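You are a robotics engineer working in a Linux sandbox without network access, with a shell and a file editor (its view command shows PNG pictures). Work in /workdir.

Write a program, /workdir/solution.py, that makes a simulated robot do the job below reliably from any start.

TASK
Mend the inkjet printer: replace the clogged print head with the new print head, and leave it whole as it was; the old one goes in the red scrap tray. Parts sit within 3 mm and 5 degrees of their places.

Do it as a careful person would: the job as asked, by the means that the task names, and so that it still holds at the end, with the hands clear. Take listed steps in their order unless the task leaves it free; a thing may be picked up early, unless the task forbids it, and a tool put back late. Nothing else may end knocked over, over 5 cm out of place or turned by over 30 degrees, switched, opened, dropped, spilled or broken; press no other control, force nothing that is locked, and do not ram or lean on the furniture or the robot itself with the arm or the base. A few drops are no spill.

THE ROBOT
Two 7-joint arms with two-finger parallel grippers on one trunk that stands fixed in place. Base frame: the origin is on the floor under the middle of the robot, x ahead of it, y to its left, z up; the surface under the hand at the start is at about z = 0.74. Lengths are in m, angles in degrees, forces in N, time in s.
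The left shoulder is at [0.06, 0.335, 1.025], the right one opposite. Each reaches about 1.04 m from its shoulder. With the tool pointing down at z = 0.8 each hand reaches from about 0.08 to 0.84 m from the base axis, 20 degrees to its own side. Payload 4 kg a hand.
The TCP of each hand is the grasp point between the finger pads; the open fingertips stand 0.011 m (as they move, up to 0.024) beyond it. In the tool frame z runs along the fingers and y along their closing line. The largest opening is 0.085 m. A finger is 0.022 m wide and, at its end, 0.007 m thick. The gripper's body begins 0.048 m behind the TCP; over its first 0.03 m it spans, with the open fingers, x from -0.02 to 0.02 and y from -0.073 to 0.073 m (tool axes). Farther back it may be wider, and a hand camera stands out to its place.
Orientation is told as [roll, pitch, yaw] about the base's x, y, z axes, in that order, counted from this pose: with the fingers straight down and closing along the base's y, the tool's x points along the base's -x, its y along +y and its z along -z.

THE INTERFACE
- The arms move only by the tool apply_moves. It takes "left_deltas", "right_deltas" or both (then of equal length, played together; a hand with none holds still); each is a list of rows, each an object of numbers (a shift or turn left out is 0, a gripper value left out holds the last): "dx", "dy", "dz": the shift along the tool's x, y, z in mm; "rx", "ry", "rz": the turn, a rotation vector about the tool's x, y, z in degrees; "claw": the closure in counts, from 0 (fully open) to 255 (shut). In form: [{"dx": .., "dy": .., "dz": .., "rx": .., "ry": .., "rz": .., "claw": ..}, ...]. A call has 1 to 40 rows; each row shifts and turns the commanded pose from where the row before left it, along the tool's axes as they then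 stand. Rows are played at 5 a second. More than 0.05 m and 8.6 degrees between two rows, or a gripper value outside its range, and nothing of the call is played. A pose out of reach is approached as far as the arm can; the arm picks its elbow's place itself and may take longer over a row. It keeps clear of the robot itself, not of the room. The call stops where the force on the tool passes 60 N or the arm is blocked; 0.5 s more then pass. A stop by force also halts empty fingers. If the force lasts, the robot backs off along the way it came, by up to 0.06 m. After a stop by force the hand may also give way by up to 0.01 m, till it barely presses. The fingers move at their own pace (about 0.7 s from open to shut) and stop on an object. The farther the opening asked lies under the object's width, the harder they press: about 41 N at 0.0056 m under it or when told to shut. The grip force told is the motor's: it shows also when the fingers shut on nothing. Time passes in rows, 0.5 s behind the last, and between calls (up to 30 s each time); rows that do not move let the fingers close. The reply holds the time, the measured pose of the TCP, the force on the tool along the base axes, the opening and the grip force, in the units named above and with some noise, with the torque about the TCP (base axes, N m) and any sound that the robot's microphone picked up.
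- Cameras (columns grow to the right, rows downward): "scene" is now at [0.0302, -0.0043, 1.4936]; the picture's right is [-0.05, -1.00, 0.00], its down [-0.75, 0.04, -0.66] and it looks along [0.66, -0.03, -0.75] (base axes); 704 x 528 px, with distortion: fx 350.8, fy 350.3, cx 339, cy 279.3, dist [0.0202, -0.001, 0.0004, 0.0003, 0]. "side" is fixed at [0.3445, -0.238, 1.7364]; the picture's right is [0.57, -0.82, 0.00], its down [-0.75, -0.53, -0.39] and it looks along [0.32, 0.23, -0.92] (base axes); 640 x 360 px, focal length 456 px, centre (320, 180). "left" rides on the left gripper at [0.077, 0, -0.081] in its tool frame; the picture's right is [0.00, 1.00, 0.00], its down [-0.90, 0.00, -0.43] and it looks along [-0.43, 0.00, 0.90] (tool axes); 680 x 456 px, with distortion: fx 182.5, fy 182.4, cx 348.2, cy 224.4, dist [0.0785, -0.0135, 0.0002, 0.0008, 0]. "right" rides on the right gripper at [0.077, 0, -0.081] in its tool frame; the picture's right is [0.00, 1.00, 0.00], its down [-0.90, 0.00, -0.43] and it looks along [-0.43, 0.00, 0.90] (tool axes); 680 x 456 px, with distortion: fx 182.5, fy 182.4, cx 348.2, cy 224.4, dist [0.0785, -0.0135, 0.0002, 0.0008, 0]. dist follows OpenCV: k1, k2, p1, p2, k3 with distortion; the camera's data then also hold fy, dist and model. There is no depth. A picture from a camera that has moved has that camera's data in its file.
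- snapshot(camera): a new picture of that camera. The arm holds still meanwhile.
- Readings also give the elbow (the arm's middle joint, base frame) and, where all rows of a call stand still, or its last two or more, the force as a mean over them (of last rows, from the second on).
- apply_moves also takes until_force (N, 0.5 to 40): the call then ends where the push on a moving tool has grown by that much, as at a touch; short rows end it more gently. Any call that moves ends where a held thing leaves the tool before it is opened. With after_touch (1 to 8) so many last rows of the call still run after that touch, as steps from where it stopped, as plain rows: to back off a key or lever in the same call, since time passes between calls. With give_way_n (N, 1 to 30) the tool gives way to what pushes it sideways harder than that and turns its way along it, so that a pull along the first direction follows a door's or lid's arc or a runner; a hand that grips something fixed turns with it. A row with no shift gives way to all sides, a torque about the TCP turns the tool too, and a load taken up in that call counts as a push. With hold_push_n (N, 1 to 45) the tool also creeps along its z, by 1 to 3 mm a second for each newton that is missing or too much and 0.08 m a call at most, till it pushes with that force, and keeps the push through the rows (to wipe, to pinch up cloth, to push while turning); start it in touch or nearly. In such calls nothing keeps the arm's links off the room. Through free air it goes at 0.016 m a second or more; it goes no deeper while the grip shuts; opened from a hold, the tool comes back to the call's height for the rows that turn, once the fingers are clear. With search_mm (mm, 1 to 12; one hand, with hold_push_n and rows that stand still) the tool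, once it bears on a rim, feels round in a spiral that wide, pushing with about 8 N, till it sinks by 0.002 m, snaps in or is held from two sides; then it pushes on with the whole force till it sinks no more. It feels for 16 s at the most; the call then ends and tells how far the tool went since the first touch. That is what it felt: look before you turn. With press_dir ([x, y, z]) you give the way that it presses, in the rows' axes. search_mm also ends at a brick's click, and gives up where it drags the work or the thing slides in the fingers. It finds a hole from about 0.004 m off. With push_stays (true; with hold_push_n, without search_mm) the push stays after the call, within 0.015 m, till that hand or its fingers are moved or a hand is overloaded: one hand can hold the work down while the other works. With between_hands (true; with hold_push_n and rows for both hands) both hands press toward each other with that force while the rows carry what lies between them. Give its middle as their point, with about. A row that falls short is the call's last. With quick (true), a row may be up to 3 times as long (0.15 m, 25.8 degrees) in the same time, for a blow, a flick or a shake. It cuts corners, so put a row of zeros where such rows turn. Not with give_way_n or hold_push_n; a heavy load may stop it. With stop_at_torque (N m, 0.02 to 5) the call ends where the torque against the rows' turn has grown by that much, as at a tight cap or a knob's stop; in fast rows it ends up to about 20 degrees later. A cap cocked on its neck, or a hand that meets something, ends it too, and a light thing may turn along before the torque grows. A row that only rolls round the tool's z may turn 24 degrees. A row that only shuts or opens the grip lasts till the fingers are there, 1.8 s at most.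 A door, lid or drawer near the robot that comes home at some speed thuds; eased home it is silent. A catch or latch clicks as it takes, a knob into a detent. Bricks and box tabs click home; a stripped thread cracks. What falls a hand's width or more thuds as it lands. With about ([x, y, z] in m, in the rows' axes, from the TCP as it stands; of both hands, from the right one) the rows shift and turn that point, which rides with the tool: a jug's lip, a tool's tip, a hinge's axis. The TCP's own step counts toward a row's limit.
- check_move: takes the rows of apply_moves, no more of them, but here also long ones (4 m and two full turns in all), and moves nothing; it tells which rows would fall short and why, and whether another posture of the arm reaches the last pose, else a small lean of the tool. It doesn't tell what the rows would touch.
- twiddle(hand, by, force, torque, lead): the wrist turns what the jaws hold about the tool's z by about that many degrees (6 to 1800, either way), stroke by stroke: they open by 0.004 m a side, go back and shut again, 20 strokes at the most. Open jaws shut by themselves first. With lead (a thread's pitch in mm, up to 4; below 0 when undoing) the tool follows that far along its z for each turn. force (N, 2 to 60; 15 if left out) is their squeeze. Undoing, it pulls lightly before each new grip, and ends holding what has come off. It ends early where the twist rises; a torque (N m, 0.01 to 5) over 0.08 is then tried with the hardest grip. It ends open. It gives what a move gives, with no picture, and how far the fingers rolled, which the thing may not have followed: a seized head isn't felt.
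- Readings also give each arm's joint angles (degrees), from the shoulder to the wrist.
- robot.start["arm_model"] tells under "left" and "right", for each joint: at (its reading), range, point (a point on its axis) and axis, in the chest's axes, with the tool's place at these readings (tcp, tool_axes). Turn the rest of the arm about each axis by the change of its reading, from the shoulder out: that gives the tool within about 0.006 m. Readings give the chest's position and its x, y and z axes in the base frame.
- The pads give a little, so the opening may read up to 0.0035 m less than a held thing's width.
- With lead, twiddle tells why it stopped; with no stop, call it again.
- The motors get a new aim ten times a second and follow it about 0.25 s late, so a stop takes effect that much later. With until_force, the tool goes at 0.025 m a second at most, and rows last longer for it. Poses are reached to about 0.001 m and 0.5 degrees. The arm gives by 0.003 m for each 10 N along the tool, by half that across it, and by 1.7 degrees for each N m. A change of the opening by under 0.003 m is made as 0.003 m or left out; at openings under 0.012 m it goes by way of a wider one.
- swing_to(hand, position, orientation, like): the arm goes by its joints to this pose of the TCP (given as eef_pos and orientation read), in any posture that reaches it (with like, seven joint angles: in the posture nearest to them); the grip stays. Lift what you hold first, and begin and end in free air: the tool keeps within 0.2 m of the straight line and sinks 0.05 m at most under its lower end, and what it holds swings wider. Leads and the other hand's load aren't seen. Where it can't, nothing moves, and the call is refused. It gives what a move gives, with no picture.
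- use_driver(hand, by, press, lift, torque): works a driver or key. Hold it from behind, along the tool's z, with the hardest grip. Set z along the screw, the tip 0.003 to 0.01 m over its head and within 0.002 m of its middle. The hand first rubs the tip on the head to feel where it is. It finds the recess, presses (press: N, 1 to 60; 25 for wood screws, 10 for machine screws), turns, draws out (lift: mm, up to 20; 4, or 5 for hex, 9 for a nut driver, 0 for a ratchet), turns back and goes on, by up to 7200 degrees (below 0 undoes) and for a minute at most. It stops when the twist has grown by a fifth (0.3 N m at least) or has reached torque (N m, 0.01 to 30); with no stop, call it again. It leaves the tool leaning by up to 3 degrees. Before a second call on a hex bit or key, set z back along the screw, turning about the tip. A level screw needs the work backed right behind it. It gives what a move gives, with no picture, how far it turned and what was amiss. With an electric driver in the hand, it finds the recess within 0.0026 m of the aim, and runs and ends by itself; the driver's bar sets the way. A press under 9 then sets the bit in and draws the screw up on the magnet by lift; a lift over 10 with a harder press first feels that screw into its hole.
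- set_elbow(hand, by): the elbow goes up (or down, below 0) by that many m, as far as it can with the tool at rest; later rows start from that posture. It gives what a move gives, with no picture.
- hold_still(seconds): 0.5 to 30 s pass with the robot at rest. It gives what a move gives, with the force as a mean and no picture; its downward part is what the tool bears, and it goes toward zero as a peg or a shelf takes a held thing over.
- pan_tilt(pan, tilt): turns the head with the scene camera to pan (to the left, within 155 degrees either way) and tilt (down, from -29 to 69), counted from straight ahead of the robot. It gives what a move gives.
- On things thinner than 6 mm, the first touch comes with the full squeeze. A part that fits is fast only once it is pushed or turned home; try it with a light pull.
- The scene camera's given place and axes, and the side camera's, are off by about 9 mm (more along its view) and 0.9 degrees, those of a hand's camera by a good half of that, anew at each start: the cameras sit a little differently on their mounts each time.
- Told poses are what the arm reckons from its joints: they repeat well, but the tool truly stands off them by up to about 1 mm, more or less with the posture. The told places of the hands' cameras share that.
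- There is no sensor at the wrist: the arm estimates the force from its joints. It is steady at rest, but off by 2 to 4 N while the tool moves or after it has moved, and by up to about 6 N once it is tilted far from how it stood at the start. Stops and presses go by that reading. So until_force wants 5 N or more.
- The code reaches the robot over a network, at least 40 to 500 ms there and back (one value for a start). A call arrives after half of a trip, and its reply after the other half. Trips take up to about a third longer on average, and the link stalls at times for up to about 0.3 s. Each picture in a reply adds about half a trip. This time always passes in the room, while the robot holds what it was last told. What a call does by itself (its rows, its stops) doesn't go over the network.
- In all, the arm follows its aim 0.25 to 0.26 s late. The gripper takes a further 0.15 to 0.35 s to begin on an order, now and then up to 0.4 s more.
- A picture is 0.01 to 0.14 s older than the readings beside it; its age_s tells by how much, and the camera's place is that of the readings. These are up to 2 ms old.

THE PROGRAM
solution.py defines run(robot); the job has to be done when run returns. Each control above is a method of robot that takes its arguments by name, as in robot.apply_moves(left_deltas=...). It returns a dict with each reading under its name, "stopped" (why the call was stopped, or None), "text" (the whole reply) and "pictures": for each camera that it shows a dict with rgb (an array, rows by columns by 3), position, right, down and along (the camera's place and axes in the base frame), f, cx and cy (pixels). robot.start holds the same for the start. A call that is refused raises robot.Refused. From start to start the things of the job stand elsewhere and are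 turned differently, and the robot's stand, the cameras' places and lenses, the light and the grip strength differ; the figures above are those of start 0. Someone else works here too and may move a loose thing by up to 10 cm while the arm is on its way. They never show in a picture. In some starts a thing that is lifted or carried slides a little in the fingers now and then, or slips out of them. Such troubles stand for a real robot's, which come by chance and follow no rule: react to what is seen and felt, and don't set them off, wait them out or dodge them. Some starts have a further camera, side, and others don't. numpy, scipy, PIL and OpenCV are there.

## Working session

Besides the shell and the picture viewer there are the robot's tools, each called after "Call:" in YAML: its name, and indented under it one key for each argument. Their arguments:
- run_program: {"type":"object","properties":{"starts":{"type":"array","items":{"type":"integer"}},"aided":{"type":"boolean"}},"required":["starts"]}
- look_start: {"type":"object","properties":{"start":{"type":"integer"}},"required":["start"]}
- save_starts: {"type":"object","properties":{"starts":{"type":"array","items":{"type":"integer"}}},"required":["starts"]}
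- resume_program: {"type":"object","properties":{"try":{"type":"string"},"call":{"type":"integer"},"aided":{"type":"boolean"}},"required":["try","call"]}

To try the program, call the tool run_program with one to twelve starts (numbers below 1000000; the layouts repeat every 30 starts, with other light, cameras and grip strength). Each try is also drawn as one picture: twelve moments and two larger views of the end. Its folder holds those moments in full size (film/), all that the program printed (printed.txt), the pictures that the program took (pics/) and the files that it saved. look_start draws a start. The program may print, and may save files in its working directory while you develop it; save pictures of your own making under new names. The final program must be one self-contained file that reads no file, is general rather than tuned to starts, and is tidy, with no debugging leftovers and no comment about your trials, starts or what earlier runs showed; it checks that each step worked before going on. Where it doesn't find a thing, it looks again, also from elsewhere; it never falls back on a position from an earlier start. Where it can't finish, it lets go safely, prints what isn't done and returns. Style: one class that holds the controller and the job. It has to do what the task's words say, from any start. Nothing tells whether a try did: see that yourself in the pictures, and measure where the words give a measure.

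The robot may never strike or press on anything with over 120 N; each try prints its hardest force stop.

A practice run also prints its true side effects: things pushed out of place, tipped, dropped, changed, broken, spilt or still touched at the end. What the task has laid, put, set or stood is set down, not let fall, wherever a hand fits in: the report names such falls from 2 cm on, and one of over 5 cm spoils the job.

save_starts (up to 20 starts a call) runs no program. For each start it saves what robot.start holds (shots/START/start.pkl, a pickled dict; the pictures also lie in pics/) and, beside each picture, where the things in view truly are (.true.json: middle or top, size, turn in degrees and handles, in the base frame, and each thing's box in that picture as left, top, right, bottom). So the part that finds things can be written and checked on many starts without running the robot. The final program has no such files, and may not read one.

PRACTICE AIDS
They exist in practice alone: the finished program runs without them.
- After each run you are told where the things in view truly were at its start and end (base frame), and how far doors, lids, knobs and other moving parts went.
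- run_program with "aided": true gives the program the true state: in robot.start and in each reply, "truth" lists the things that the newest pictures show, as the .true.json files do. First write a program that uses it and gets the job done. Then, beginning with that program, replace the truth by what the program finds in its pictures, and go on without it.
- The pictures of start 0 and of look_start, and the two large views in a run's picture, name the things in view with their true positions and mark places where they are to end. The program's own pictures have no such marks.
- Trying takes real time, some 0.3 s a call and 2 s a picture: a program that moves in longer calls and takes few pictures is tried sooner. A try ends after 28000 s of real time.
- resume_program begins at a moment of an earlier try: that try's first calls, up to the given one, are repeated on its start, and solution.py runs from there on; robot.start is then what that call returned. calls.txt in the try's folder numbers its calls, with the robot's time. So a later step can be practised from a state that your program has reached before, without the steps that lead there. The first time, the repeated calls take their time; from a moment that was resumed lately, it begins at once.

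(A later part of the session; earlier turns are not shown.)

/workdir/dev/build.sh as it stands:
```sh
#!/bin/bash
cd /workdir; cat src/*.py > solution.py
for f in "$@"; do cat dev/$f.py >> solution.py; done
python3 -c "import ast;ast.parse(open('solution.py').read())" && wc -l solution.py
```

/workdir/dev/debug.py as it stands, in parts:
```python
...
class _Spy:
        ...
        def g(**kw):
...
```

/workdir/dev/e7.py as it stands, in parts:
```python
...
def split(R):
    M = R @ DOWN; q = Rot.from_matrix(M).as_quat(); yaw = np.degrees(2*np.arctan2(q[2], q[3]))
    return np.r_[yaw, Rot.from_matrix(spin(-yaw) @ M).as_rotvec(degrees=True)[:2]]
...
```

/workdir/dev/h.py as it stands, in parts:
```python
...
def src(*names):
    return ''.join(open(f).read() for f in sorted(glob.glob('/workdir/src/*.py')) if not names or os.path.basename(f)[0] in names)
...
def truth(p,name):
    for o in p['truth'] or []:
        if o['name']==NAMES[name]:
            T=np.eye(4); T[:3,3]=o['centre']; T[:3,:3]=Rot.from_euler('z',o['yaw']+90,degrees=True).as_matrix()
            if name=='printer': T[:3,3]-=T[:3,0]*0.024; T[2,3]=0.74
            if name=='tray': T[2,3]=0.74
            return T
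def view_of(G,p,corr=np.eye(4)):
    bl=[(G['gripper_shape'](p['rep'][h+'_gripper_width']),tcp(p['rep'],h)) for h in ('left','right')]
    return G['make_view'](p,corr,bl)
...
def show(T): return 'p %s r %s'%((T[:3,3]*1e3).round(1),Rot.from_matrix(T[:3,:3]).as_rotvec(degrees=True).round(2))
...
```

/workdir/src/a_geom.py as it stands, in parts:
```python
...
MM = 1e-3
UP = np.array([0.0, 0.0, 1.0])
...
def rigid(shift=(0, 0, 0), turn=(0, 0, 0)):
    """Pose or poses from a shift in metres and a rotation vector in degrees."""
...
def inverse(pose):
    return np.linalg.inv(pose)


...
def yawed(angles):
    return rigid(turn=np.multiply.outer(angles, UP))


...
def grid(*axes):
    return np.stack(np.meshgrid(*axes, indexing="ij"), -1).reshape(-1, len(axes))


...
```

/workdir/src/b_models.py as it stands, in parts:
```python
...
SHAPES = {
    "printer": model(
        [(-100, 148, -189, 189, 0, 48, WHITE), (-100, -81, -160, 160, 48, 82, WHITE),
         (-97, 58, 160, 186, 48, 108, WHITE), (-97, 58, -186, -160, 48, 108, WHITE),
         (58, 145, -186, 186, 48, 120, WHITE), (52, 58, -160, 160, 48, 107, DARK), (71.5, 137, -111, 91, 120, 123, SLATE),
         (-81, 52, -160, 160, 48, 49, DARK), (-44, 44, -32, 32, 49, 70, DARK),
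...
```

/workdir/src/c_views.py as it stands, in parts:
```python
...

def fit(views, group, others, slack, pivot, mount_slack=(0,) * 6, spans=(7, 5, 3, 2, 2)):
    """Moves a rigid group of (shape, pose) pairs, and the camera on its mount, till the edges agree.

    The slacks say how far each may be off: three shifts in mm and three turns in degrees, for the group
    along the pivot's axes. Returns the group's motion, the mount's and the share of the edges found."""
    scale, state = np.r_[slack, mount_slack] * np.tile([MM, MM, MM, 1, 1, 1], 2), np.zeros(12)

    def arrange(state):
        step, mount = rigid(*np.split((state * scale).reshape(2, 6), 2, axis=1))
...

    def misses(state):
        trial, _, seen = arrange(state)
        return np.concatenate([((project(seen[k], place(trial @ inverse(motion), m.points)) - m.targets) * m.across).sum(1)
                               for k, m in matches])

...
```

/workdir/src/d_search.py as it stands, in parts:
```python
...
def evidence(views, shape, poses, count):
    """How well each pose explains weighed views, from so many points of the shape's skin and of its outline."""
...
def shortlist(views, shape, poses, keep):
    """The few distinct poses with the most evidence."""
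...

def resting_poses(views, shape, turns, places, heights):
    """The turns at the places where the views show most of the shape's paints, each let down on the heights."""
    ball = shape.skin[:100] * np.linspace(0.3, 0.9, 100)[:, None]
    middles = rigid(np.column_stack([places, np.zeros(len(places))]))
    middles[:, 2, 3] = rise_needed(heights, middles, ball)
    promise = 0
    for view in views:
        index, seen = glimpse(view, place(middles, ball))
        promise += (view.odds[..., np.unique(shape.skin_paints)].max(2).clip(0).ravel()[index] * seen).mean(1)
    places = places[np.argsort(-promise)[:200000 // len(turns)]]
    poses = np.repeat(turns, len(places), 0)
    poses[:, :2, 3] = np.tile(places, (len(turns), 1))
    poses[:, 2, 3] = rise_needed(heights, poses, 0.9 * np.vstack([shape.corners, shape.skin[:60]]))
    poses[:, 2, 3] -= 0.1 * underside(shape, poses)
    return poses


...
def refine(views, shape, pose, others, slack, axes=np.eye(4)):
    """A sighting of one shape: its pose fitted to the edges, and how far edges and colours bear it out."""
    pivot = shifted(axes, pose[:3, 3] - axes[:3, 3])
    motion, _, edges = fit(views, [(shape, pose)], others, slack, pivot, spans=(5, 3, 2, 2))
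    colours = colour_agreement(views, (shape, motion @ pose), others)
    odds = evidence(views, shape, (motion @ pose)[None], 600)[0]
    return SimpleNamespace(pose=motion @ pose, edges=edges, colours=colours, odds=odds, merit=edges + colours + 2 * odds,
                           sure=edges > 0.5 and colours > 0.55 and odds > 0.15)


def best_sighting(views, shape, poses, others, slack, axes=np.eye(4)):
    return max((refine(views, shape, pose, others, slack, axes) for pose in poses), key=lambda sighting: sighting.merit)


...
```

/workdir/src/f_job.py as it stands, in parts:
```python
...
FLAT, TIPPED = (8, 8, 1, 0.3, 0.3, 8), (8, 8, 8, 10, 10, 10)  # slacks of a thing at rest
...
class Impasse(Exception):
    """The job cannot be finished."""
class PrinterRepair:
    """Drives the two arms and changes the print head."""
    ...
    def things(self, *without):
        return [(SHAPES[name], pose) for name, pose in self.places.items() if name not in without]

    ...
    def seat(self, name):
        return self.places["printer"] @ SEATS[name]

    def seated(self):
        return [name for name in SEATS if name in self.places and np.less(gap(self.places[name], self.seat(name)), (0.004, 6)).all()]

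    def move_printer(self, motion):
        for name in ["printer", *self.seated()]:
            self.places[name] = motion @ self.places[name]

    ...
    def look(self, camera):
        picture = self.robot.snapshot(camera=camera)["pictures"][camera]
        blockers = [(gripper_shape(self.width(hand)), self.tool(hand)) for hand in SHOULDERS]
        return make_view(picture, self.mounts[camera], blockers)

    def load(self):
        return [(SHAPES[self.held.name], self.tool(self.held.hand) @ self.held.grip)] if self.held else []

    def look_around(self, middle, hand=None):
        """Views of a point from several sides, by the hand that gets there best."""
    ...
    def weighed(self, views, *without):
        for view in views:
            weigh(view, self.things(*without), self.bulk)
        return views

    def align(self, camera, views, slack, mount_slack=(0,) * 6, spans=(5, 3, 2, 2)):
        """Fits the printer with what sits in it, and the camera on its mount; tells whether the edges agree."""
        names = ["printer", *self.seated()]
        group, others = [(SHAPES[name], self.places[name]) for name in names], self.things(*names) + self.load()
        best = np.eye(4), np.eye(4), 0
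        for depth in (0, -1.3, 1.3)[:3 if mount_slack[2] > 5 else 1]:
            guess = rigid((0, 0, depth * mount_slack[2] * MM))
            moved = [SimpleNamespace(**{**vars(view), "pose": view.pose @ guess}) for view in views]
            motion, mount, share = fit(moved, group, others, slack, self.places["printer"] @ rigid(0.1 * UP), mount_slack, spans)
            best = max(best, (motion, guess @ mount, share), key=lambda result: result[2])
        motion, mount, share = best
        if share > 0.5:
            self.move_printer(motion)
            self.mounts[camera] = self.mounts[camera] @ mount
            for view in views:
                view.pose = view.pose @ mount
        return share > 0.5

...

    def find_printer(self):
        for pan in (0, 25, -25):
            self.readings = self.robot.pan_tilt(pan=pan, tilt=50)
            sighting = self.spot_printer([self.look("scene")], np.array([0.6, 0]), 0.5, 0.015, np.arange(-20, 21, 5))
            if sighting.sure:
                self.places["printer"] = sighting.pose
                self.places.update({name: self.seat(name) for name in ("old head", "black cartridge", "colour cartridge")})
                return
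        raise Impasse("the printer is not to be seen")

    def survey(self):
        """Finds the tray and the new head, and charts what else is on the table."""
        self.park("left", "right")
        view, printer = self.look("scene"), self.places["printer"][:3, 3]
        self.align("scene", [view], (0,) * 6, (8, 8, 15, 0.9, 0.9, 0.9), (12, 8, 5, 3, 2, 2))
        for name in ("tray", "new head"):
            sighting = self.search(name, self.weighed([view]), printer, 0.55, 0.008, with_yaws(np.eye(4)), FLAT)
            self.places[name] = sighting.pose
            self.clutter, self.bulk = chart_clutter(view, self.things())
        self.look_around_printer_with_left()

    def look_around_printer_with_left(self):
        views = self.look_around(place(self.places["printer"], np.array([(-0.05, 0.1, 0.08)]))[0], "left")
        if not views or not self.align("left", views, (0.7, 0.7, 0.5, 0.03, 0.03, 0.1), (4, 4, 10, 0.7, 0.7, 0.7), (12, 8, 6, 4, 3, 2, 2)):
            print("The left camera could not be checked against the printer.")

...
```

```bash
cd /workdir; python3 - <<'E'
import re
s=open('src/c_views.py').read()
old=s[s.index("def fit("):s.index("    def misses(state):")]
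new='''def unpack(states, slack, pivot, mount_slack):
    """The motions of a group and of a camera's mount, from states that count in slacks.

    A slack says how far off each may be: three shifts in mm and three turns in degrees."""
    moves = np.split(states * np.r_[slack, mount_slack] * np.tile([MM, MM, MM, 1, 1, 1], 2), 4, axis=-1)
    return pivot @ rigid(*moves[:2]) @ inverse(pivot), rigid(*moves[2:])


def fit(views, group, others, slack, pivot, mount_slack=(0,) * 6, state=np.zeros(12), spans=(5, 3, 2, 2)):
    """Moves a rigid group of (shape, pose) pairs about a pivot, and the camera on its mount, till the edges agree.

    Returns the group's motion, the mount's and the share of the edges found."""
    def arrange(state):
        motion, mount = unpack(state, slack, pivot, mount_slack)
        return motion, mount, [SimpleNamespace(**{**vars(view), "pose": view.pose @ mount}) for view in views]

'''
s=s.replace(old,new); open('src/c_views.py','w').write(s)
s=open('src/d_search.py').read()
s=s.replace("others, slack, pivot, spans=(5, 3, 2, 2))","others, slack, pivot)")
s=s.replace('''def resting_poses(''','''def rough_state(views, group, slack, pivot, mount_slack):
    """A state to start a fit from, found by sampling ever closer round the guesses with the most evidence."""
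    random, mean, covariance = np.random.default_rng(0), np.zeros(12), 2 * np.eye(12)
    for _ in range(12):
        states = random.multivariate_normal(mean, covariance, 500)
        motions, mounts = unpack(states, slack, pivot, mount_slack)
        scores = -0.003 * (states ** 2).sum(1)
        for view, (shape, pose) in itertools.product(views, group):
            count = min(len(shape.skin) // 8, 500)
            poses = view.pose @ inverse(view.pose @ mounts) @ motions @ pose
            scores += evidence([view], shape, poses, count) * count / 500
        best = states[np.argsort(-scores)[:60]]
        mean, covariance = best.mean(0), 0.7 * np.cov(best.T) + 0.3 * covariance
    return mean


def resting_poses(''')
open('src/d_search.py','w').write(s)
s=open('src/f_job.py').read()
old=s[s.index("    def align("):s.index("    def find_printer(")]
new='''    def align(self, camera, views, slack, mount_slack=(0,) * 6):
        """Fits the printer with what sits in it, and the camera on its mount; tells whether the edges agree."""
        names, pivot = ["printer", *self.seated()], self.places["printer"] @ rigid(0.1 * UP)
        group, state = [(SHAPES[name], self.places[name]) for name in names], np.zeros(12)
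        if any(mount_slack):
            state = rough_state(self.weighed(views, *names), group, slack, pivot, mount_slack)
        motion, mount, share = fit(views, group, self.things(*names) + self.load(), slack, pivot, mount_slack, state, (6, 5, 4, 3, 2, 2))
        if share > 0.55:
            self.move_printer(motion)
            self.mounts[camera] = self.mounts[camera] @ mount
            for view in views:
                view.pose = view.pose @ mount
        return share > 0.55

    def measure_printer(self, mount_slack):
        """Looks at the printer closely with the right hand, to tell its place and that of the hand's camera."""
        for height in (0.1, 0.14, 0.18):
            views = self.look_around(self.places["printer"][:3, 3] + height * UP, "right")
            if views and self.align("right", views, (20, 20, 0.5, 0.03, 0.03, 3), mount_slack):
                return
        raise Impasse("the printer cannot be made out")

'''
s=s.replace(old,new)
old=s[s.index("    def find_printer("):s.index("    def survey(")]
new='''    def find_printer(self):
        shape, places = SHAPES["printer"], grid(np.arange(0.3, 1, 0.015), np.arange(-0.6, 0.6, 0.015))
        for pan in (0, 25, -25):
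            self.readings = self.robot.pan_tilt(pan=pan, tilt=50)
            views = self.weighed([self.look("scene")])
            poses = resting_poses(views, shape, yawed(np.arange(-20, 21, 5)), places, self.clutter)
            sighting = best_sighting(views, shape, shortlist(views, shape, poses, 3), [], FLAT)
            if sighting.sure:
                self.places["printer"] = sighting.pose
                self.places.update({name: self.seat(name) for name in ("old head", "black cartridge", "colour cartridge")})
                return
        raise Impasse("the printer is not to be seen")

'''
s=s.replace(old,new)
s=s.replace(", (12, 8, 5, 3, 2, 2))",")").replace(", (12, 8, 6, 4, 3, 2, 2))",")")
open('src/f_job.py','w').write(s)
E
cat > dev/t15.py <<'E'
from h import *
G={}; exec(src(),G); globals().update({k:v for k,v in G.items() if k[0]!='_'})
class R: start={}
rng=np.random.default_rng(0); of=G['fit']; ors=G['rough_state']
def f(*a,**k):
    r=of(*a,**k); print('      share %.2f'%r[2],end=' '); return r
def rs(v,g,sl,pv,ms):
    t=time.time(); s=ors(v,g,sl,pv,ms); mo,mt=unpack(s,sl,pv,ms); print('      rough',show(inverse(P2)@mo@g[0][1]),show(mt),'%.1f'%(time.time()-t)); return s
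G['fit']=f; G['rough_state']=rs; out={}
for d in sorted(glob.glob('../runs/008*')+glob.glob('../runs/01[01]*')):
    ps=[load(f) for f in sorted(glob.glob(f'{d}/*_cal.pkl')+glob.glob(f'{d}/*_v.pkl'))]; ps=[q for q in ps if q['hand']=='right' and truth(q,'printer') is not None]; P2=truth(ps[0],'printer'); print(d)
    for sel in (ps[:3],ps[:3],ps[:4]):
        j=PrinterRepair(R); j.places['printer']=P2@rigid(np.r_[rng.uniform(-.035,.035,2),0],(0,0,rng.uniform(-2,2))); j.places.update({n:j.seat(n) for n in ("old head", "black cartridge", "colour cartridge")})
        t=time.time(); ok=j.align('right',[view_of(G,q) for q in sel],(20,20,.5,.03,.03,3),(4,4,10,.7,.7,.7))
        print(len(sel),ok,show(inverse(P2)@j.places['printer']),'mount',show(j.mounts['right']),'%.1f'%(time.time()-t))
    out[d.split('/')[-1]]=(j.places['printer'],j.mounts['right'])
pickle.dump(out,open('cal.pkl','wb'))
E
cd dev; python3 t15.py
```

```text
../runs/008_start0
      rough p [ 3.7 -2.3 -0. ] r [-0.01 -0.01  0.27] p [-1.3  1.7 -5.9] r [-0.69 -0.13  0.12] 2.2
      share 0.73 3 True p [ 1.5 -1.8 -0. ] r [ 0.01 -0.    0.28] mount p [-0.6  0.7 -4.6] r [-0.43  0.03  0.05] 4.2
      rough p [ 1.1 -1.4 -0.1] r [-0.   -0.02  0.53] p [-1.  -0.2 -7. ] r [-0.55  0.06 -0.14] 2.5
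      share 0.73 3 True p [-0.5 -0.3 -0. ] r [ 0.01 -0.    0.29] mount p [ 0.9 -1.1 -5.5] r [-0.43  0.04  0.03] 4.4
      rough p [-0.1 -1.   0. ] r [-0.02 -0.01  0.47] p [-0.4 -1.  -7.5] r [-0.52  0.05 -0.13] 3.2
      share 0.78 4 True p [-0.6 -1.6 -0. ] r [ 0.02 -0.    0.42] mount p [-0.3 -0.8 -5.8] r [-0.33 -0.01 -0.05] 5.7
../runs/010_start3
      rough p [ 0.3 -0.6 -0. ] r [0.03 0.01 0.68] p [-1.  -0.2  8.5] r [-0.2  -0.02 -0.12] 2.4
      share 0.78 3 True p [-0.1 -0.2  0. ] r [ 0.   -0.01  0.43] mount p [-0.4 -1.4  9.9] r [-0.32 -0.15 -0.06] 4.1
      rough p [ 0.1 -0.5  0. ] r [0.01 0.02 0.75] p [-1.1 -0.3  8.6] r [-0.22  0.03 -0.18] 2.5
      share 0.78 3 True p [-0.1 -0.2  0. ] r [ 0.   -0.01  0.45] mount p [-0.4 -1.4  9.9] r [-0.32 -0.15 -0.08] 4.3
      rough p [ 0.5 -0.5  0.4] r [-0.01 -0.    0.56] p [-0.9 -0.5  8.1] r [-0.32 -0.   -0.08] 3.3
      share 0.77 4 True p [-0.  -0.2  0. ] r [ 0.   -0.01  0.46] mount p [-0.3 -1.3  9.8] r [-0.3  -0.17 -0.11] 5.8
../runs/010_start4
      rough p [0.2 0.3 0.1] r [-0.02  0.01  0.12] p [4.6 5.3 0.8] r [-0.52 -0.06 -0.3 ] 2.3
      share 0.77 3 True p [-0.4  0.4 -0. ] r [ 0.01 -0.    0.2 ] mount p [4.  6.5 2.8] r [-0.21  0.1  -0.55] 4.2
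      rough p [0.2 0.3 0.1] r [ 0.01  0.01 -0.22] p [4.8 5.8 1. ] r [-0.4  -0.16  0.03] 2.2
      share 0.77 3 True p [-0.4  0.4 -0. ] r [ 0.01 -0.    0.21] mount p [4.  6.5 2.8] r [-0.22  0.11 -0.56] 4.0
      rough p [0.2 0.3 0.2] r [ 0.    0.01 -0.15] p [4.6 6.4 0.7] r [-0.29 -0.05 -0.15] 3.1
      share 0.75 4 True p [-0.3  0.5 -0. ] r [ 0.01 -0.    0.18] mount p [4.2 6.6 2.8] r [-0.17  0.07 -0.56] 5.6
../runs/010_start5
      rough p [-0.5 -0.1  0.3] r [ 0.01 -0.    0.61] p [2.6 0.8 7.1] r [ 0.06 -0.08 -0.71] 2.4
      share 0.80 3 True p [-0.8  0.   0. ] r [ 0.01 -0.01  0.45] mount p [3.4 0.2 9. ] r [ 0.15 -0.26 -0.78] 4.2
      rough p [-0.4 -0.1  0.1] r [ 0.02 -0.    0.18] p [3.8 0.4 7.2] r [ 0.02 -0.42 -0.37] 2.3
      share 0.80 3 True p [-0.8  0.   0. ] r [ 0.01 -0.01  0.44] mount p [3.5 0.2 9. ] r [ 0.16 -0.27 -0.76] 4.1
      rough p [-0.5  0.3 -0.2] r [0.01 0.01 0.25] p [3.8 0.1 7.8] r [ 0.05 -0.3  -0.76] 3.0
      share 0.79 4 True p [-0.7 -0.   0. ] r [ 0.02 -0.01  0.26] mount p [3.8 0.4 9. ] r [ 0.23 -0.36 -0.61] 5.4
../runs/010_start6
      rough p [ 0.6  1.9 -0.2] r [0.01 0.01 0.24] p [ 4.2 -4.5  5.8] r [-0.11  0.69  0.2 ] 2.3
      share 0.79 3 True p [0.3 1.7 0.1] r [ 0.01 -0.01  0.28] mount p [ 4.1 -5.1  7.4] r [-0.12  0.75  0.05] 4.1
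      rough p [0.6 1.8 0.3] r [-0.01  0.02  0.14] p [ 4.2 -3.6  5.7] r [0.1  0.68 0.35] 2.2
      share 0.80 3 True p [0.3 1.7 0.1] r [ 0.01 -0.01  0.26] mount p [ 4.1 -5.   7.4] r [-0.11  0.75  0.07] 4.0
      rough p [0.9 2.  0.3] r [ 0.02 -0.01  0.02] p [ 4.2 -4.4  5.4] r [-0.11  0.75  0.36] 3.0
      share 0.79 4 True p [0.4 1.8 0.1] r [ 0.02 -0.01  0.29] mount p [ 4.2 -5.1  7.3] r [-0.1   0.74  0.01] 5.4
../runs/010_start7
      rough p [-0.2 -0.5 -0.2] r [-0.01 -0.    0.48] p [ 2.5 -3.3  3.6] r [-0.1   0.26  0.14] 2.5
      share 0.81 3 True p [-0.3 -0.5  0. ] r [-0.   -0.01  0.08] mount p [ 3.9 -3.9  4.7] r [-0.13 -0.07  0.32] 4.4
      rough p [-0.2 -0.4 -0.2] r [ 0.   -0.01  0.79] p [ 2.8 -3.7  3.7] r [-0.16  0.26 -0.19] 2.5
      share 0.81 3 True p [-0.3 -0.5  0. ] r [-0.   -0.01  0.09] mount p [ 3.9 -4.   4.7] r [-0.13 -0.06  0.31] 4.4
      rough p [ 0.1 -0.4 -0. ] r [-0.01 -0.    0.13] p [ 4.1 -3.9  3.2] r [-0.21 -0.09  0.34] 3.3
      share 0.79 4 True p [-0.4 -0.4  0. ] r [ 0.01 -0.01  0.17] mount p [ 3.6 -3.8  4.6] r [-0.09  0.01  0.25] 5.9
../runs/010_start8
      rough p [ 0.2  0.7 -0.1] r [0.01 0.01 0.39] p [ -3.6  -0.5 -20.1] r [0.12 0.07 0.03] 2.2
      share 0.81 3 True p [-0.4  0.9 -0. ] r [ 0.   -0.    0.15] mount p [ -3.1  -0.6 -18.6] r [ 0.21 -0.01  0.03] 4.2
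      rough p [0.1 0.6 0.2] r [0.01 0.   0.36] p [ -3.6  -0.6 -20.1] r [0.11 0.1  0.02] 2.4
      share 0.81 3 True p [-0.4  0.9 -0. ] r [ 0.   -0.    0.14] mount p [ -3.1  -0.6 -18.6] r [ 0.21 -0.01  0.04] 4.3
      rough p [ 0.2  0.7 -0.1] r [ 0.01 -0.01 -0.14] p [ -2.5  -0.5 -20. ] r [ 0.18 -0.1   0.33] 3.0
      share 0.80 4 True p [-0.3  1.  -0. ] r [0.01 0.   0.16] mount p [ -2.9  -0.6 -18.6] r [ 0.22 -0.05  0.  ] 5.5
../runs/011_start18
      rough p [ 1.1  0.2 -0. ] r [ 0.01 -0.01  0.71] p [ 0.3  0.3 -5.1] r [-0.68  0.51 -0.03] 2.3
      share 0.82 3 True p [ 0.7 -0.2 -0. ] r [-0.   -0.01  0.1 ] mount p [ 0.5  0.5 -3.6] r [-0.57  0.48  0.35] 4.1
      rough p [ 1.2 -0.  -0. ] r [ 0.   -0.    0.58] p [ 0.3  0.7 -5.1] r [-0.59  0.48  0.2 ] 2.4
      share 0.82 3 True p [ 0.7 -0.2 -0. ] r [-0.   -0.01  0.09] mount p [ 0.5  0.5 -3.6] r [-0.57  0.48  0.36] 4.2
      rough p [ 1.1  0.4 -0. ] r [0.02 0.01 0.77] p [ 0.3 -0.  -5.2] r [-0.7   0.53 -0.21] 2.9
      share 0.79 4 True p [0.8 0.2 1.6] r [ 0.01 -0.02  0.64] mount p [-0.2  0.4 -5.6] r [-0.73  0.68 -0.16] 5.4
```

```bash
cd /workdir; dev/build.sh debug
```

```text
1407 solution.py
```

Call:
run_program:
  starts: [4,0]
  aided: true

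```text
start 4: the program ran to its end; ended at 669 s after 359 calls; force stops 0; side effects: none; picture: runs/012_start4/film.png
truly, at the start (base frame, m): new print head middle [0.71, 0.175, 0.765], turned -101.0 degrees; black ink cartridge middle [0.621, -0.124, 0.85], turned -90.0 degrees; colour ink cartridge middle [0.621, -0.151, 0.85], turned -90.0 degrees; clogged print head middle [0.616, -0.14, 0.835], turned -90.0 degrees; scrap tray top [0.57, 0.155, 0.744], turned -90.0 degrees; red scrap tray middle [0.57, 0.155, 0.755], turned -90.0 degrees; inkjet printer middle [0.64, -0.14, 0.802], turned -90.0 degrees
truly, at the end (base frame, m): new print head middle [0.6, -0.153, 0.835], turned -92.0 degrees; black ink cartridge middle [0.606, -0.136, 0.85], turned -91.0 degrees; colour ink cartridge middle [0.605, -0.164, 0.85], turned -92.0 degrees; clogged print head middle [0.57, 0.155, 0.769], turned -30.0 degrees; scrap tray top [0.57, 0.155, 0.744], turned -90.0 degrees; key cap middle [0.523, -0.561, 0.746], turned -116.0 degrees; key cap middle [0.527, -0.613, 0.746], turned -79.0 degrees; key cap middle [0.582, -0.562, 0.746], turned -125.0 degrees; key cap middle [0.578, -0.615, 0.746], turned -107.0 degrees; key cap middle [0.633, -0.562, 0.746], turned -59.0 degrees; key cap middle [0.632, -0.616, 0.746], turned -59.0 degrees
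1, 88.6] F [-1.0, -1.2, 1.0] w 0.0449 j [17, 29, 10, 99, -6, 52, -97]   
      #338 apply r 12 t 631.4 [0.5059, -0.2449, 0.829] [-0.3, -0.1, 88.6] F [1.7, 0.1, 1.0] w 0.0449 j [16, 35, 7, 103, -6, 42, -96] {'until_force': 7}  
      #339 apply r 1 t 632.8 [0.5071, -0.245, 0.8294] [-0.4, -0.1, 88.6] F [4.2, -0.9, 0.8] w 0.0199 j [16, 35, 8, 103, -6, 42, -96]   
      #340 apply r 5 t 634.4 [0.5077, -0.2446, 0.8291] [0.9, 0.4, 88.9] F [-24.6, -18.3, 10.8] w 0.0199 j [16, 36, 8, 101, -6, 45, -96]   
      #341 apply r 1 t 636.5 [0.5076, -0.2446, 0.8291] [0.7, 0.4, 88.9] F [1.2, -0.7, -0.2] w 0.0449 j [16, 36, 8, 101, -6, 44, -96]   
      #342 apply r 7 t 638.5 [0.5227, -0.2331, 0.8896] [-0.3, 0.4, 89.8] F [1.5, -0.6, -0.8] w 0.0449 j [18, 31, 9, 95, -5, 54, -97]   
      #343 apply r 4 t 639.9 [0.5079, -0.2445, 0.8888] [0.6, -0.1, 89.1] F [1.3, -1.6, 0.8] w 0.0449 j [16, 30, 9, 98, -6, 53, -96]   
      #344 apply r 3 t 641.1 [0.5078, -0.2436, 0.8887] [0.6, 0.4, 88.6] F [1.7, -2.1, 0.2] w 0.0449 j [17, 30, 9, 98, -5, 53, -97]   
      #345 apply r 3 t 642.3 [0.5088, -0.2442, 0.8896] [1.1, 0.4, 89.1] F [0.5, -2.5, -0.6] w 0.0449 j [17, 30, 9, 97, -5, 54, -97]   
      #346 apply r 1 t 643.9 [0.5088, -0.2446, 0.89] [1.0, 0.7, 89.1] F [-0.1, -2.2, -1.4] w 0.0848 j [17, 30, 9, 97, -5, 54, -97]   
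      #348 apply r 9 t 646.8 [0.6022, -0.1523, 0.94] [-0.1, -0.2, 93.4] F [-1.0, -0.8, 0.1] w 0.0848 j [22, 40, 8, 68, -6, 72, -101]   
    look 046_right
      #351 apply r 18 t 651.5 [0.6022, -0.1523, 0.9395] [0.2, 0.0, -161.4] F [0.7, 0.3, 1.4] w 0.0848 j [10, 42, -17, 67, 12, 73, -8]   
    look 047_right
      #354 apply r 18 t 656.1 [0.6022, -0.1529, 0.9401] [0.1, -0.2, -56.6] F [0.5, -0.8, -0.4] w 0.0848 j [-2, 46, -42, 67, 30, 77, 86]   
    look 048_right
    fit share 0.79 mount p[-0.0, -0.0, 0.3] r[0.0, 0.0, 0.0]
  measured printer: p[600.6, -152.4, 740.1] yaw -1.4 tilt 0.3 ERR [0.6, 0.2, 0.1] dyaw -0.4 (true tilt 0) mount p[5.1, 7.5, 2.2] r[0.0, -0.2, -0.3]
      #357 apply r 24 t 666.1 [0.3221, -0.521, 1.0205] [0.3, -0.2, 145.2] F [0.9, -1.0, 0.7] w 0.0848 j [-41, 5, -5, 107, 1, 69, 0]   
      #358 apply r 3 t 667.4 [0.3203, -0.5199, 1.0194] [-0.4, -0.1, 145.2] F [1.0, -2.0, 0.5] w 0.0848 j [-41, 4, -5, 107, 0, 68, 2]   
      #359 apply r 3 t 668.5 [0.3201, -0.52, 1.0204] [0.0, 0.2, 144.7] F [1.1, -2.8, -0.2] w 0.0848 j [-41, 4, -5, 108, 0, 68, 1]   
The new head and both cartridges are seated, and the old head lies in the tray.
real time 741 s, cpu 75 s

start 0: the program ran to its end; ended at 1009 s after 470 calls; force stops 0; side effects: none; picture: runs/012_start0/film.png
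truly, at the start (base frame, m): new print head middle [0.768, 0.072, 0.765], turned -1.0 degrees; black ink cartridge middle [0.671, -0.224, 0.85], turned -90.0 degrees; colour ink cartridge middle [0.671, -0.251, 0.85], turned -90.0 degrees; clogged print head middle [0.666, -0.24, 0.835], turned -90.0 degrees; scrap tray top [0.62, 0.055, 0.744], turned -90.0 degrees; red scrap tray middle [0.62, 0.055, 0.755], turned -90.0 degrees; inkjet printer middle [0.69, -0.24, 0.802], turned -90.0 degrees; key cap middle [0.573, -0.661, 0.746], turned -116.0 degrees; key cap middle [0.632, -0.662, 0.746], turned -125.0 degrees
truly, at the end (base frame, m): new print head middle [0.652, -0.245, 0.835], turned -90.0 degrees; black ink cartridge middle [0.657, -0.229, 0.85], turned -89.0 degrees; colour ink cartridge middle [0.657, -0.256, 0.85], turned -90.0 degrees; clogged print head middle [0.615, 0.054, 0.769], turned -14.0 degrees; scrap tray top [0.62, 0.055, 0.744], turned -90.0 degrees; key cap middle [0.573, -0.661, 0.746], turned -116.0 degrees; key cap middle [0.577, -0.713, 0.746], turned -79.0 degrees; key cap middle [0.632, -0.662, 0.746], turned -125.0 degrees
.3, 0.0, -66.4] F [1.8, -1.2, -0.6] w 0.0448 j [-10, 50, -43, 59, 32, 80, 87]   
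      #449 apply r 32 t 965.6 [0.5587, -0.2835, 0.8902] [-0.1, 0.1, 91.0] F [2.7, -1.6, -0.1] w 0.0448 j [8, 34, 4, 89, -3, 57, -92]   
      #450 apply r 13 t 969.0 [0.5596, -0.2845, 0.8304] [0.0, 0.1, 90.5] F [1.6, -0.6, 0.4] w 0.0448 j [7, 39, 3, 92, -2, 48, -93] {'until_force': 7}  
      #451 apply r 1 t 970.6 [0.56, -0.2844, 0.8308] [-0.2, 0.1, 90.3] F [4.0, -2.8, 0.4] w 0.02 j [7, 39, 3, 92, -2, 48, -93]   
      #452 apply r 4 t 972.3 [0.5604, -0.2843, 0.8307] [0.9, 0.2, 90.2] F [-19.9, -8.9, 8.1] w 0.02 j [7, 40, 3, 91, -2, 50, -93]   
      #453 apply r 1 t 974.1 [0.5616, -0.2842, 0.8306] [0.8, 0.2, 90.1] F [0.9, -0.7, -0.4] w 0.0448 j [7, 40, 3, 91, -3, 50, -93]   
      #454 apply r 7 t 976.3 [0.573, -0.2782, 0.8903] [0.0, 0.2, 91.0] F [1.6, -1.2, -1.3] w 0.0448 j [8, 36, 4, 86, -2, 58, -93]   
      #455 apply r 4 t 977.9 [0.5631, -0.2837, 0.8907] [0.9, 0.2, 90.2] F [1.3, -0.8, -1.2] w 0.0448 j [8, 35, 4, 87, -3, 59, -93]   
      #456 apply r 1 t 979.5 [0.5631, -0.2837, 0.8906] [0.9, 0.2, 90.2] F [1.3, -0.8, -1.2] w 0.0848 j [8, 35, 4, 87, -3, 59, -93]   
      #458 apply r 8 t 982.6 [0.651, -0.248, 0.9399] [0.0, 0.1, 83.5] F [1.6, -0.2, -0.9] w 0.0848 j [11, 44, 7, 60, -5, 76, -102]   
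      #459 apply r 3 t 984.0 [0.6529, -0.2479, 0.9404] [0.0, 0.1, 83.0] F [1.9, 0.1, -1.0] w 0.0848 j [11, 44, 7, 60, -5, 76, -102]   
      #460 apply r 3 t 985.4 [0.6522, -0.2472, 0.9401] [0.0, 0.1, 83.5] F [1.8, -0.9, -1.0] w 0.0848 j [11, 44, 7, 60, -5, 76, -102]   
    look 069_right
      #463 apply r 18 t 990.8 [0.6522, -0.2475, 0.9396] [-0.2, 0.1, -171.7] F [2.6, 0.7, -1.6] w 0.0848 j [0, 46, -18, 60, 13, 76, -7]   
    look 070_right
      #466 apply r 18 t 996.2 [0.6524, -0.2471, 0.94] [0.1, 0.0, -66.7] F [1.2, -1.1, -0.3] w 0.0848 j [-9, 50, -41, 59, 30, 80, 88]   
    look 071_right
    fit share 0.84 mount p[0.1, 0.1, -0.1] r[0.0, -0.0, -0.0]
  measured printer: p[651.0, -247.0, 740.1] yaw 0.7 tilt 0.1 ERR [-1.0, -2.0, 0.1] dyaw 0.7 (true tilt 0) mount p[-0.7, 0.2, -6.4] r[-0.1, 0.2, -0.3]
      #469 apply r 23 t 1007.1 [0.3203, -0.5213, 1.0204] [0.0, -0.2, 145.3] F [1.8, -1.2, -0.4] w 0.0848 j [-45, 5, -10, 107, 1, 69, 1]   
      #470 apply r 3 t 1008.5 [0.3205, -0.5205, 1.0201] [0.0, -0.2, 144.8] F [1.1, -0.7, -1.0] w 0.0848 j [-45, 4, -10, 107, 1, 69, 0]   
The new head and both cartridges are seated, and the old head lies in the tray.
real time 1134 s, cpu 156 s
```

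```bash
cd /workdir; grep -v '^      #' runs/012_start4/printed.txt | cut -c1-210
```

```text
    look 001_scene
    sighting e 0.79 c 0.88 o 0.87 SURE p[649.9, -140.0, 740.7] yaw 0.2 tilt 0.4
    look 002_right
    look 003_right
    look 004_right
    fit share 0.74 mount p[4.5, 7.3, 1.6] r[-0.1, -0.0, -0.2]
  measured printer: p[616.9, -139.6, 740.5] yaw -0.2 tilt 0.4 ERR [0.9, 0.4, 0.5] dyaw -0.2 (true tilt 0) mount p[4.5, 7.3, 1.6] r[-0.1, -0.0, -0.2]
    look 005_scene
    fit share 0.83 mount p[-1.8, 4.2, -21.6] r[-1.2, -0.2, 0.5]
    sighting e 0.88 c 0.85 o 1.20 SURE p[569.8, 158.6, 739.9] yaw 179.8 tilt 0.0
    sighting e 0.88 c 0.85 o 1.20 SURE p[569.8, 158.6, 739.8] yaw 179.8 tilt 0.1
    sighting e 0.84 c 0.68 o 0.41 SURE p[710.5, 177.1, 764.4] yaw -12.2 tilt 0.1
    sighting e 0.84 c 0.68 o 0.41 SURE p[710.3, 177.1, 764.5] yaw -12.2 tilt 0.2
    look 006_left
    look 007_left
    look 008_left
    fit share 0.71 mount p[0.2, 0.9, -4.9] r[-0.3, -0.1, 0.4]
  survey ['p[569.8, 158.6, 739.8] yaw 179.8 tilt 0.1', 'p[710.3, 177.1, 764.5] yaw -12.2 tilt 0.2']
SLIDE to p[552.6, -178.2, 740.5] yaw -0.2 tilt 0.4
    look 009_right
    look 010_right
    look 011_right
    fit share 0.78 mount p[0.5, 0.2, 0.2] r[0.1, -0.2, -0.1]
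  measured printer: p[556.7, -171.0, 740.4] yaw -0.2 tilt 0.4 ERR [0.7, 0.0, 0.4] dyaw -0.2 (true tilt 0) mount p[5.0, 7.6, 1.8] r[0.0, -0.2, -0.3]
PICK colour cartridge table right seating True w 53 gape 0.018 p[560.7, -181.9, 884.0] yaw 89.8 tilt 0.4 0.1 s
    look 012_right
  confirm colour cartridge
    fit share 0.84 mount p[0.0, 0.0, 0.0] r[0.0, 0.0, 0.0]
  confirmed colour cartridge: p[561.1, -182.2, 850.2] yaw -0.2 tilt 0.4 ERR [0.1, -0.2, 0.2] dyaw -0.2 (true tilt 0)
    look 013_right
    sighting e 0.81 c 0.86 o 0.54 SURE p[561.1, -182.6, 850.7] yaw -0.1 tilt 0.7
  grip known colour cartridge: p[561.1, -182.2, 850.2] yaw -0.2 tilt 0.4 ERR [0.1, -0.2, 0.2] dyaw -0.2 (true tilt 0)
  grip seen  colour cartridge: p[561.1, -182.6, 850.7] yaw -0.1 tilt 0.7 ERR [0.1, -0.6, 0.7] dyaw -0.1 (true tilt 0) | vs ref 0.6 mm 0.6 deg
PUT colour cartridge table
    look 014_right
    sighting e 0.61 c 0.90 o 0.75 SURE p[376.6, -320.8, 774.4] yaw 89.7 tilt 1.6
  grip known colour cartridge: p[376.5, -320.5, 775.2] yaw 89.8 tilt 0.1 ERR [0.5, 0.5, 0.2] dyaw -0.2 (true tilt 2)
  grip seen  colour cartridge: p[376.6, -320.8, 774.4] yaw 89.7 tilt 1.6 ERR [0.6, 0.2, -0.6] dyaw -0.3 (true tilt 2) | vs ref 1.3 mm 1.1 deg
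    look 015_right
  confirm colour cartridge
    sighting e 0.60 c 0.88 o 0.75 SURE p[375.4, -321.3, 765.6] yaw 89.4 tilt 0.0
  confirmed colour cartridge: p[375.4, -321.3, 765.6] yaw 89.4 tilt 0.0 ERR [-0.6, -0.3, -0.4] dyaw -0.6 (true tilt 0)
PICK black cartridge table right seating True w 53 gape 0.018 p[561.0, -155.2, 883.7] yaw 89.8 tilt 0.4 0.1 s
    look 016_right
  confirm black cartridge
    fit share 0.82 mount p[0.0, 0.0, 0.0] r[0.0, 0.0, 0.0]
  confirmed black cartridge: p[561.2, -154.9, 850.1] yaw -0.2 tilt 0.4 ERR [0.2, 0.1, 0.1] dyaw -0.2 (true tilt 0)
    look 017_right
    sighting e 0.83 c 0.94 o 0.39 SURE p[561.1, -154.8, 850.5] yaw -0.2 tilt 1.2
  grip known black cartridge: p[561.2, -154.9, 850.1] yaw -0.2 tilt 0.4 ERR [0.2, 0.1, 0.1] dyaw -0.2 (true tilt 0)
  grip seen  black cartridge: p[561.1, -154.8, 850.5] yaw -0.2 tilt 1.2 ERR [0.1, 0.2, 0.5] dyaw -0.2 (true tilt 0) | vs ref 0.5 mm 1.1 deg
PUT black cartridge table
    look 018_right
    sighting e 0.74 c 0.91 o 0.54 SURE p[376.5, -231.4, 775.0] yaw 104.7 tilt 0.3
  grip known black cartridge: p[377.1, -230.5, 775.5] yaw 104.8 tilt 0.2 ERR [0.1, 0.5, -0.5] dyaw -0.2 (true tilt 1)
  grip seen  black cartridge: p[376.5, -231.4, 775.0] yaw 104.7 tilt 0.3 ERR [-0.5, -0.4, -1.0] dyaw -0.3 (true tilt 1) | vs ref 1.3 mm 1.1 deg
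    look 019_right
  confirm black cartridge
    sighting e 0.72 c 0.73 o 0.52 SURE p[377.4, -231.8, 765.4] yaw 104.6 tilt 0.1
  confirmed black cartridge: p[377.4, -231.8, 765.4] yaw 104.6 tilt 0.1 ERR [-0.6, 0.2, -0.6] dyaw -0.4 (true tilt 0)
PICK old head tray right seating True w 8 gape 0.018 p[528.1, -170.7, 866.6] yaw 89.8 tilt 0.4 0.2 s
    look 020_right
  confirm old head
    fit share 0.82 mount p[0.0, 0.0, 0.0] r[0.0, 0.0, 0.0]
  confirmed old head: p[556.2, -171.0, 835.0] yaw -0.2 tilt 0.4 ERR [0.2, 0.0, -0.0] dyaw -0.2 (true tilt 0)
    look 021_right
    sighting e 0.72 c 0.79 o 0.21 SURE p[556.0, -170.9, 834.3] yaw -0.2 tilt 1.0
  grip known old head: p[556.2, -171.0, 835.0] yaw -0.2 tilt 0.4 ERR [0.2, 0.0, -0.0] dyaw -0.2 (true tilt 0)
  grip seen  old head: p[556.0, -170.9, 834.3] yaw -0.2 tilt 1.0 ERR [0.0, 0.1, -0.7] dyaw -0.2 (true tilt 0) | vs ref 0.7 mm 1.0 deg
PUT old head tray
    look 022_right
    sighting e 0.57 c 0.62 o 0.32 SURE p[569.6, 157.9, 777.3] yaw 59.7 tilt 3.5
  grip known old head: p[570.0, 158.3, 778.5] yaw 59.9 tilt 0.2 ERR [0.0, 0.3, -0.5] dyaw -0.1 (true tilt 0)
  grip seen  old head: p[569.6, 157.9, 777.3] yaw 59.7 tilt 3.5 ERR [-0.4, -0.1, -1.7] dyaw -0.3 (true tilt 0) | vs ref 0.7 mm 2.5 deg
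  confirm tray
    sighting e 0.87 c 0.90 o 0.72 SURE p[569.9, 154.6, 739.8] yaw 179.9 tilt 0.1
  confirmed tray: p[569.9, 154.6, 739.8] yaw 179.9 tilt 0.1 ERR [-0.1, -0.4, -0.2] dyaw 179.9 (true tilt 0)
    look 023_right
  confirm old head
    sighting e 0.70 c 0.73 o 0.62 SURE p[569.7, 154.6, 768.6] yaw 59.9 tilt 0.1
  confirmed old head: p[569.7, 154.6, 768.6] yaw 59.9 tilt 0.1 ERR [-0.3, -0.4, -0.4] dyaw -0.1 (true tilt 0)
PICK new head printer left seating True w 8 gape 0.02 p[682.9, 183.0, 796.2] yaw 77.8 tilt 0.2 0.6 s
    look 024_left
  confirm new head
    sighting e 0.82 c 0.79 o 0.77 SURE p[710.1, 175.6, 764.5] yaw -11.8 tilt 0.1
  confirmed new head: p[710.1, 175.6, 764.5] yaw -11.8 tilt 0.1 ERR [0.1, 0.6, -0.5] dyaw -0.8 (true tilt 0)
    look 025_left
    sighting e 0.85 c 0.83 o 0.64 SURE p[709.4, 174.7, 764.4] yaw -12.1 tilt 1.0
  grip known new head: p[710.1, 175.6, 764.5] yaw -11.8 tilt 0.1 ERR [0.1, 1.6, -0.5] dyaw 0.2 (true tilt 0)
  grip seen  new head: p[709.4, 174.7, 764.4] yaw -12.1 tilt 1.0 ERR [-0.6, 0.7, -0.6] dyaw -0.1 (true tilt 0) | vs ref 1.2 mm 1.0 deg
PUT new head printer
    look 026_left
    sighting e 0.82 c 0.78 o 0.57 SURE p[377.4, -71.0, 774.0] yaw -0.3 tilt 0.9
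  grip known new head: p[377.6, -70.3, 774.6] yaw -0.1 tilt 0.1 ERR [0.6, 1.7, -0.4] dyaw -0.1 (true tilt 0)
  grip seen  new head: p[377.4, -71.0, 774.0] yaw -0.3 tilt 0.9 ERR [0.4, 1.0, -1.0] dyaw -0.3 (true tilt 0) | vs ref 0.7 mm 0.2 deg
    look 027_left
  confirm new head
    sighting e 0.85 c 0.75 o 0.75 SURE p[376.6, -70.7, 764.7] yaw -0.8 tilt 0.1
  confirmed new head: p[376.6, -70.7, 764.7] yaw -0.8 tilt 0.1 ERR [0.6, 1.3, -0.3] dyaw -0.8 (true tilt 0)
PICK new head printer right seating True w 8 gape 0.02 p[348.7, -70.3, 796.5] yaw -90.8 tilt 0.1 0.5 s
    look 028_right
  confirm new head
    sighting e 0.78 c 0.79 o 0.71 SURE p[376.1, -72.0, 764.5] yaw -0.5 tilt 0.2
  confirmed new head: p[376.1, -72.0, 764.5] yaw -0.5 tilt 0.2 ERR [0.1, 0.0, -0.5] dyaw -0.5 (true tilt 0)
    look 029_right
    sighting e 0.75 c 0.84 o 0.61 SURE p[376.5, -72.2, 764.1] yaw -0.6 tilt 0.7
  grip known new head: p[376.1, -72.0, 764.5] yaw -0.5 tilt 0.2 ERR [-0.9, 0.0, -0.5] dyaw 0.5 (true tilt 0)
  grip seen  new head: p[376.5, -72.2, 764.1] yaw -0.6 tilt 0.7 ERR [-0.5, -0.2, -0.9] dyaw 0.4 (true tilt 0) | vs ref 0.6 mm 0.8 deg
PUT new head printer
    look 030_right
    sighting e 0.71 c 0.89 o 0.13 unsure p[556.4, -171.2, 874.1] yaw -0.2 tilt 1.0
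  grip known new head: p[555.9, -170.8, 874.2] yaw -0.0 tilt 0.4 ERR [-1.1, 0.2, -0.8] dyaw -0.0 (true tilt 0)
  grip seen  new head: p[556.4, -171.2, 874.1] yaw -0.2 tilt 1.0 ERR [-0.6, -0.2, -0.9] dyaw -0.2 (true tilt 0) | vs ref 0.3 mm 0.5 deg
  confirm printer
  confirmed printer: p[556.7, -170.2, 740.1] yaw -0.7 tilt 0.4 ERR [0.7, 0.8, 0.1] dyaw -0.7 (true tilt 0)
    look 031_right
  confirm new head
    fit share 0.82 mount p[0.0, 0.0, 0.0] r[0.0, 0.0, 0.0]
  confirmed new head: p[555.9, -170.5, 835.0] yaw -0.5 tilt 0.4 ERR [-0.1, 0.5, 0.0] dyaw -0.5 (true tilt 0)
PICK black cartridge printer right seating True w 53 gape 0.02 p[377.4, -231.8, 798.9] yaw -165.4 tilt 0.1 0.3 s
    look 032_right
  confirm black cartridge
    sighting e 0.73 c 0.72 o 0.51 SURE p[377.6, -231.9, 765.5] yaw 104.8 tilt 0.1
  confirmed black cartridge: p[377.6, -231.9, 765.5] yaw 104.8 tilt 0.1 ERR [-0.4, 0.1, -0.5] dyaw -0.2 (true tilt 0)
    look 033_right
    sighting e 0.75 c 0.90 o 0.54 SURE p[377.2, -232.5, 765.6] yaw 104.9 tilt 0.5
  grip known black cartridge: p[377.6, -231.9, 765.5] yaw 104.8 tilt 0.1 ERR [-0.4, 0.1, -0.5] dyaw -0.2 (true tilt 0)
  grip seen  black cartridge: p[377.2, -232.5, 765.6] yaw 104.9 tilt 0.5 ERR [-0.8, -0.5, -0.4] dyaw -0.1 (true tilt 0) | vs ref 0.7 mm 0.5 deg
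PUT black cartridge printer
    look 034_right
    sighting e 0.86 c 0.94 o 0.43 SURE p[561.1, -154.5, 895.5] yaw -0.8 tilt 1.1
  grip known black cartridge: p[561.0, -154.3, 895.3] yaw -0.8 tilt 0.2 ERR [0.0, 0.7, -0.7] dyaw 0.2 (true tilt 0)
  grip seen  black cartridge: p[561.1, -154.5, 895.5] yaw -0.8 tilt 1.1 ERR [0.1, 0.5, -0.5] dyaw 0.2 (true tilt 0) | vs ref 0.9 mm 0.5 deg
  confirm printer
    fit share 0.86 mount p[0.0, 0.0, 0.0] r[0.0, 0.0, 0.0]
  confirmed printer: p[556.9, -170.9, 739.9] yaw -0.2 tilt 0.4 ERR [0.9, 0.1, -0.1] dyaw -0.2 (true tilt 0)
    look 035_right
  confirm black cartridge
    fit share 0.84 mount p[0.0, 0.0, 0.0] r[0.0, 0.0, 0.0]
  confirmed black cartridge: p[561.5, -154.8, 850.1] yaw -0.2 tilt 0.4 ERR [0.5, 0.2, 0.1] dyaw -0.2 (true tilt 0)
PICK colour cartridge printer right seating True w 53 gape 0.02 p[375.4, -321.4, 799.2] yaw 179.4 tilt 0.0 0.3 s
    look 036_right
  confirm colour cartridge
    sighting e 0.59 c 0.85 o 0.75 SURE p[375.6, -321.3, 765.7] yaw 89.9 tilt 0.1
  confirmed colour cartridge: p[375.6, -321.3, 765.7] yaw 89.9 tilt 0.1 ERR [-0.4, -0.3, -0.3] dyaw -0.1 (true tilt 0)
    look 037_right
    sighting e 0.62 c 0.91 o 0.73 SURE p[376.3, -321.6, 765.3] yaw 89.9 tilt 2.1
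  grip known colour cartridge: p[375.6, -321.3, 765.7] yaw 89.9 tilt 0.1 ERR [-0.4, -0.3, -0.3] dyaw -0.1 (true tilt 0)
  grip seen  colour cartridge: p[376.3, -321.6, 765.3] yaw 89.9 tilt 2.1 ERR [0.3, -0.6, -0.7] dyaw -0.1 (true tilt 0) | vs ref 0.8 mm 2.2 deg
PUT colour cartridge printer
    look 038_right
    sighting e 0.72 c 0.85 o 0.71 SURE p[562.1, -180.8, 911.6] yaw -0.4 tilt 0.4
  grip known colour cartridge: p[561.7, -181.0, 912.0] yaw -0.3 tilt 0.4 ERR [-0.3, -0.0, -1.0] dyaw -0.3 (true tilt 0)
  grip seen  colour cartridge: p[562.1, -180.8, 911.6] yaw -0.4 tilt 0.4 ERR [0.1, 0.2, -1.4] dyaw -0.4 (true tilt 0) | vs ref 1.1 mm 2.0 deg
  confirm printer
    fit share 0.88 mount p[0.0, 0.0, 0.0] r[0.0, 0.0, 0.0]
  confirmed printer: p[557.3, -171.0, 740.0] yaw -0.2 tilt 0.4 ERR [1.3, 0.0, 0.0] dyaw -0.2 (true tilt 0)
    look 039_right
  confirm colour cartridge
    fit share 0.85 mount p[0.0, 0.0, 0.0] r[0.0, 0.0, 0.0]
  confirmed colour cartridge: p[561.3, -182.0, 850.1] yaw -0.2 tilt 0.4 ERR [-0.7, -0.0, 0.1] dyaw -0.2 (true tilt 0)
SLIDE to p[616.9, -139.6, 740.5] yaw -0.2 tilt 0.4
    look 040_right
    look 041_right
    look 042_right
    fit share 0.78 mount p[0.2, -0.1, 0.2] r[0.0, 0.0, -0.0]
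  measured printer: p[600.5, -152.4, 740.1] yaw -1.4 tilt 0.4 ERR [0.5, 0.2, 0.1] dyaw -0.4 (true tilt 0) mount p[5.2, 7.4, 2.0] r[0.0, -0.2, -0.3]
    look 043_right
    look 044_right
    look 045_right
    fit share 0.79 mount p[-0.0, 0.1, -0.1] r[0.0, -0.0, -0.0]
  measured printer: p[600.5, -152.4, 740.1] yaw -1.4 tilt 0.3 ERR [0.5, 0.2, 0.1] dyaw -0.4 (true tilt 0) mount p[5.2, 7.5, 1.9] r[0.0, -0.2, -0.3]
    look 046_right
    look 047_right
    look 048_right
    fit share 0.79 mount p[-0.0, -0.0, 0.3] r[0.0, 0.0, 0.0]
  measured printer: p[600.6, -152.4, 740.1] yaw -1.4 tilt 0.3 ERR [0.6, 0.2, 0.1] dyaw -0.4 (true tilt 0) mount p[5.1, 7.5, 2.2] r[0.0, -0.2, -0.3]
The new head and both cartridges are seated, and the old head lies in the tray.
real time 741 s, cpu 75 s
```

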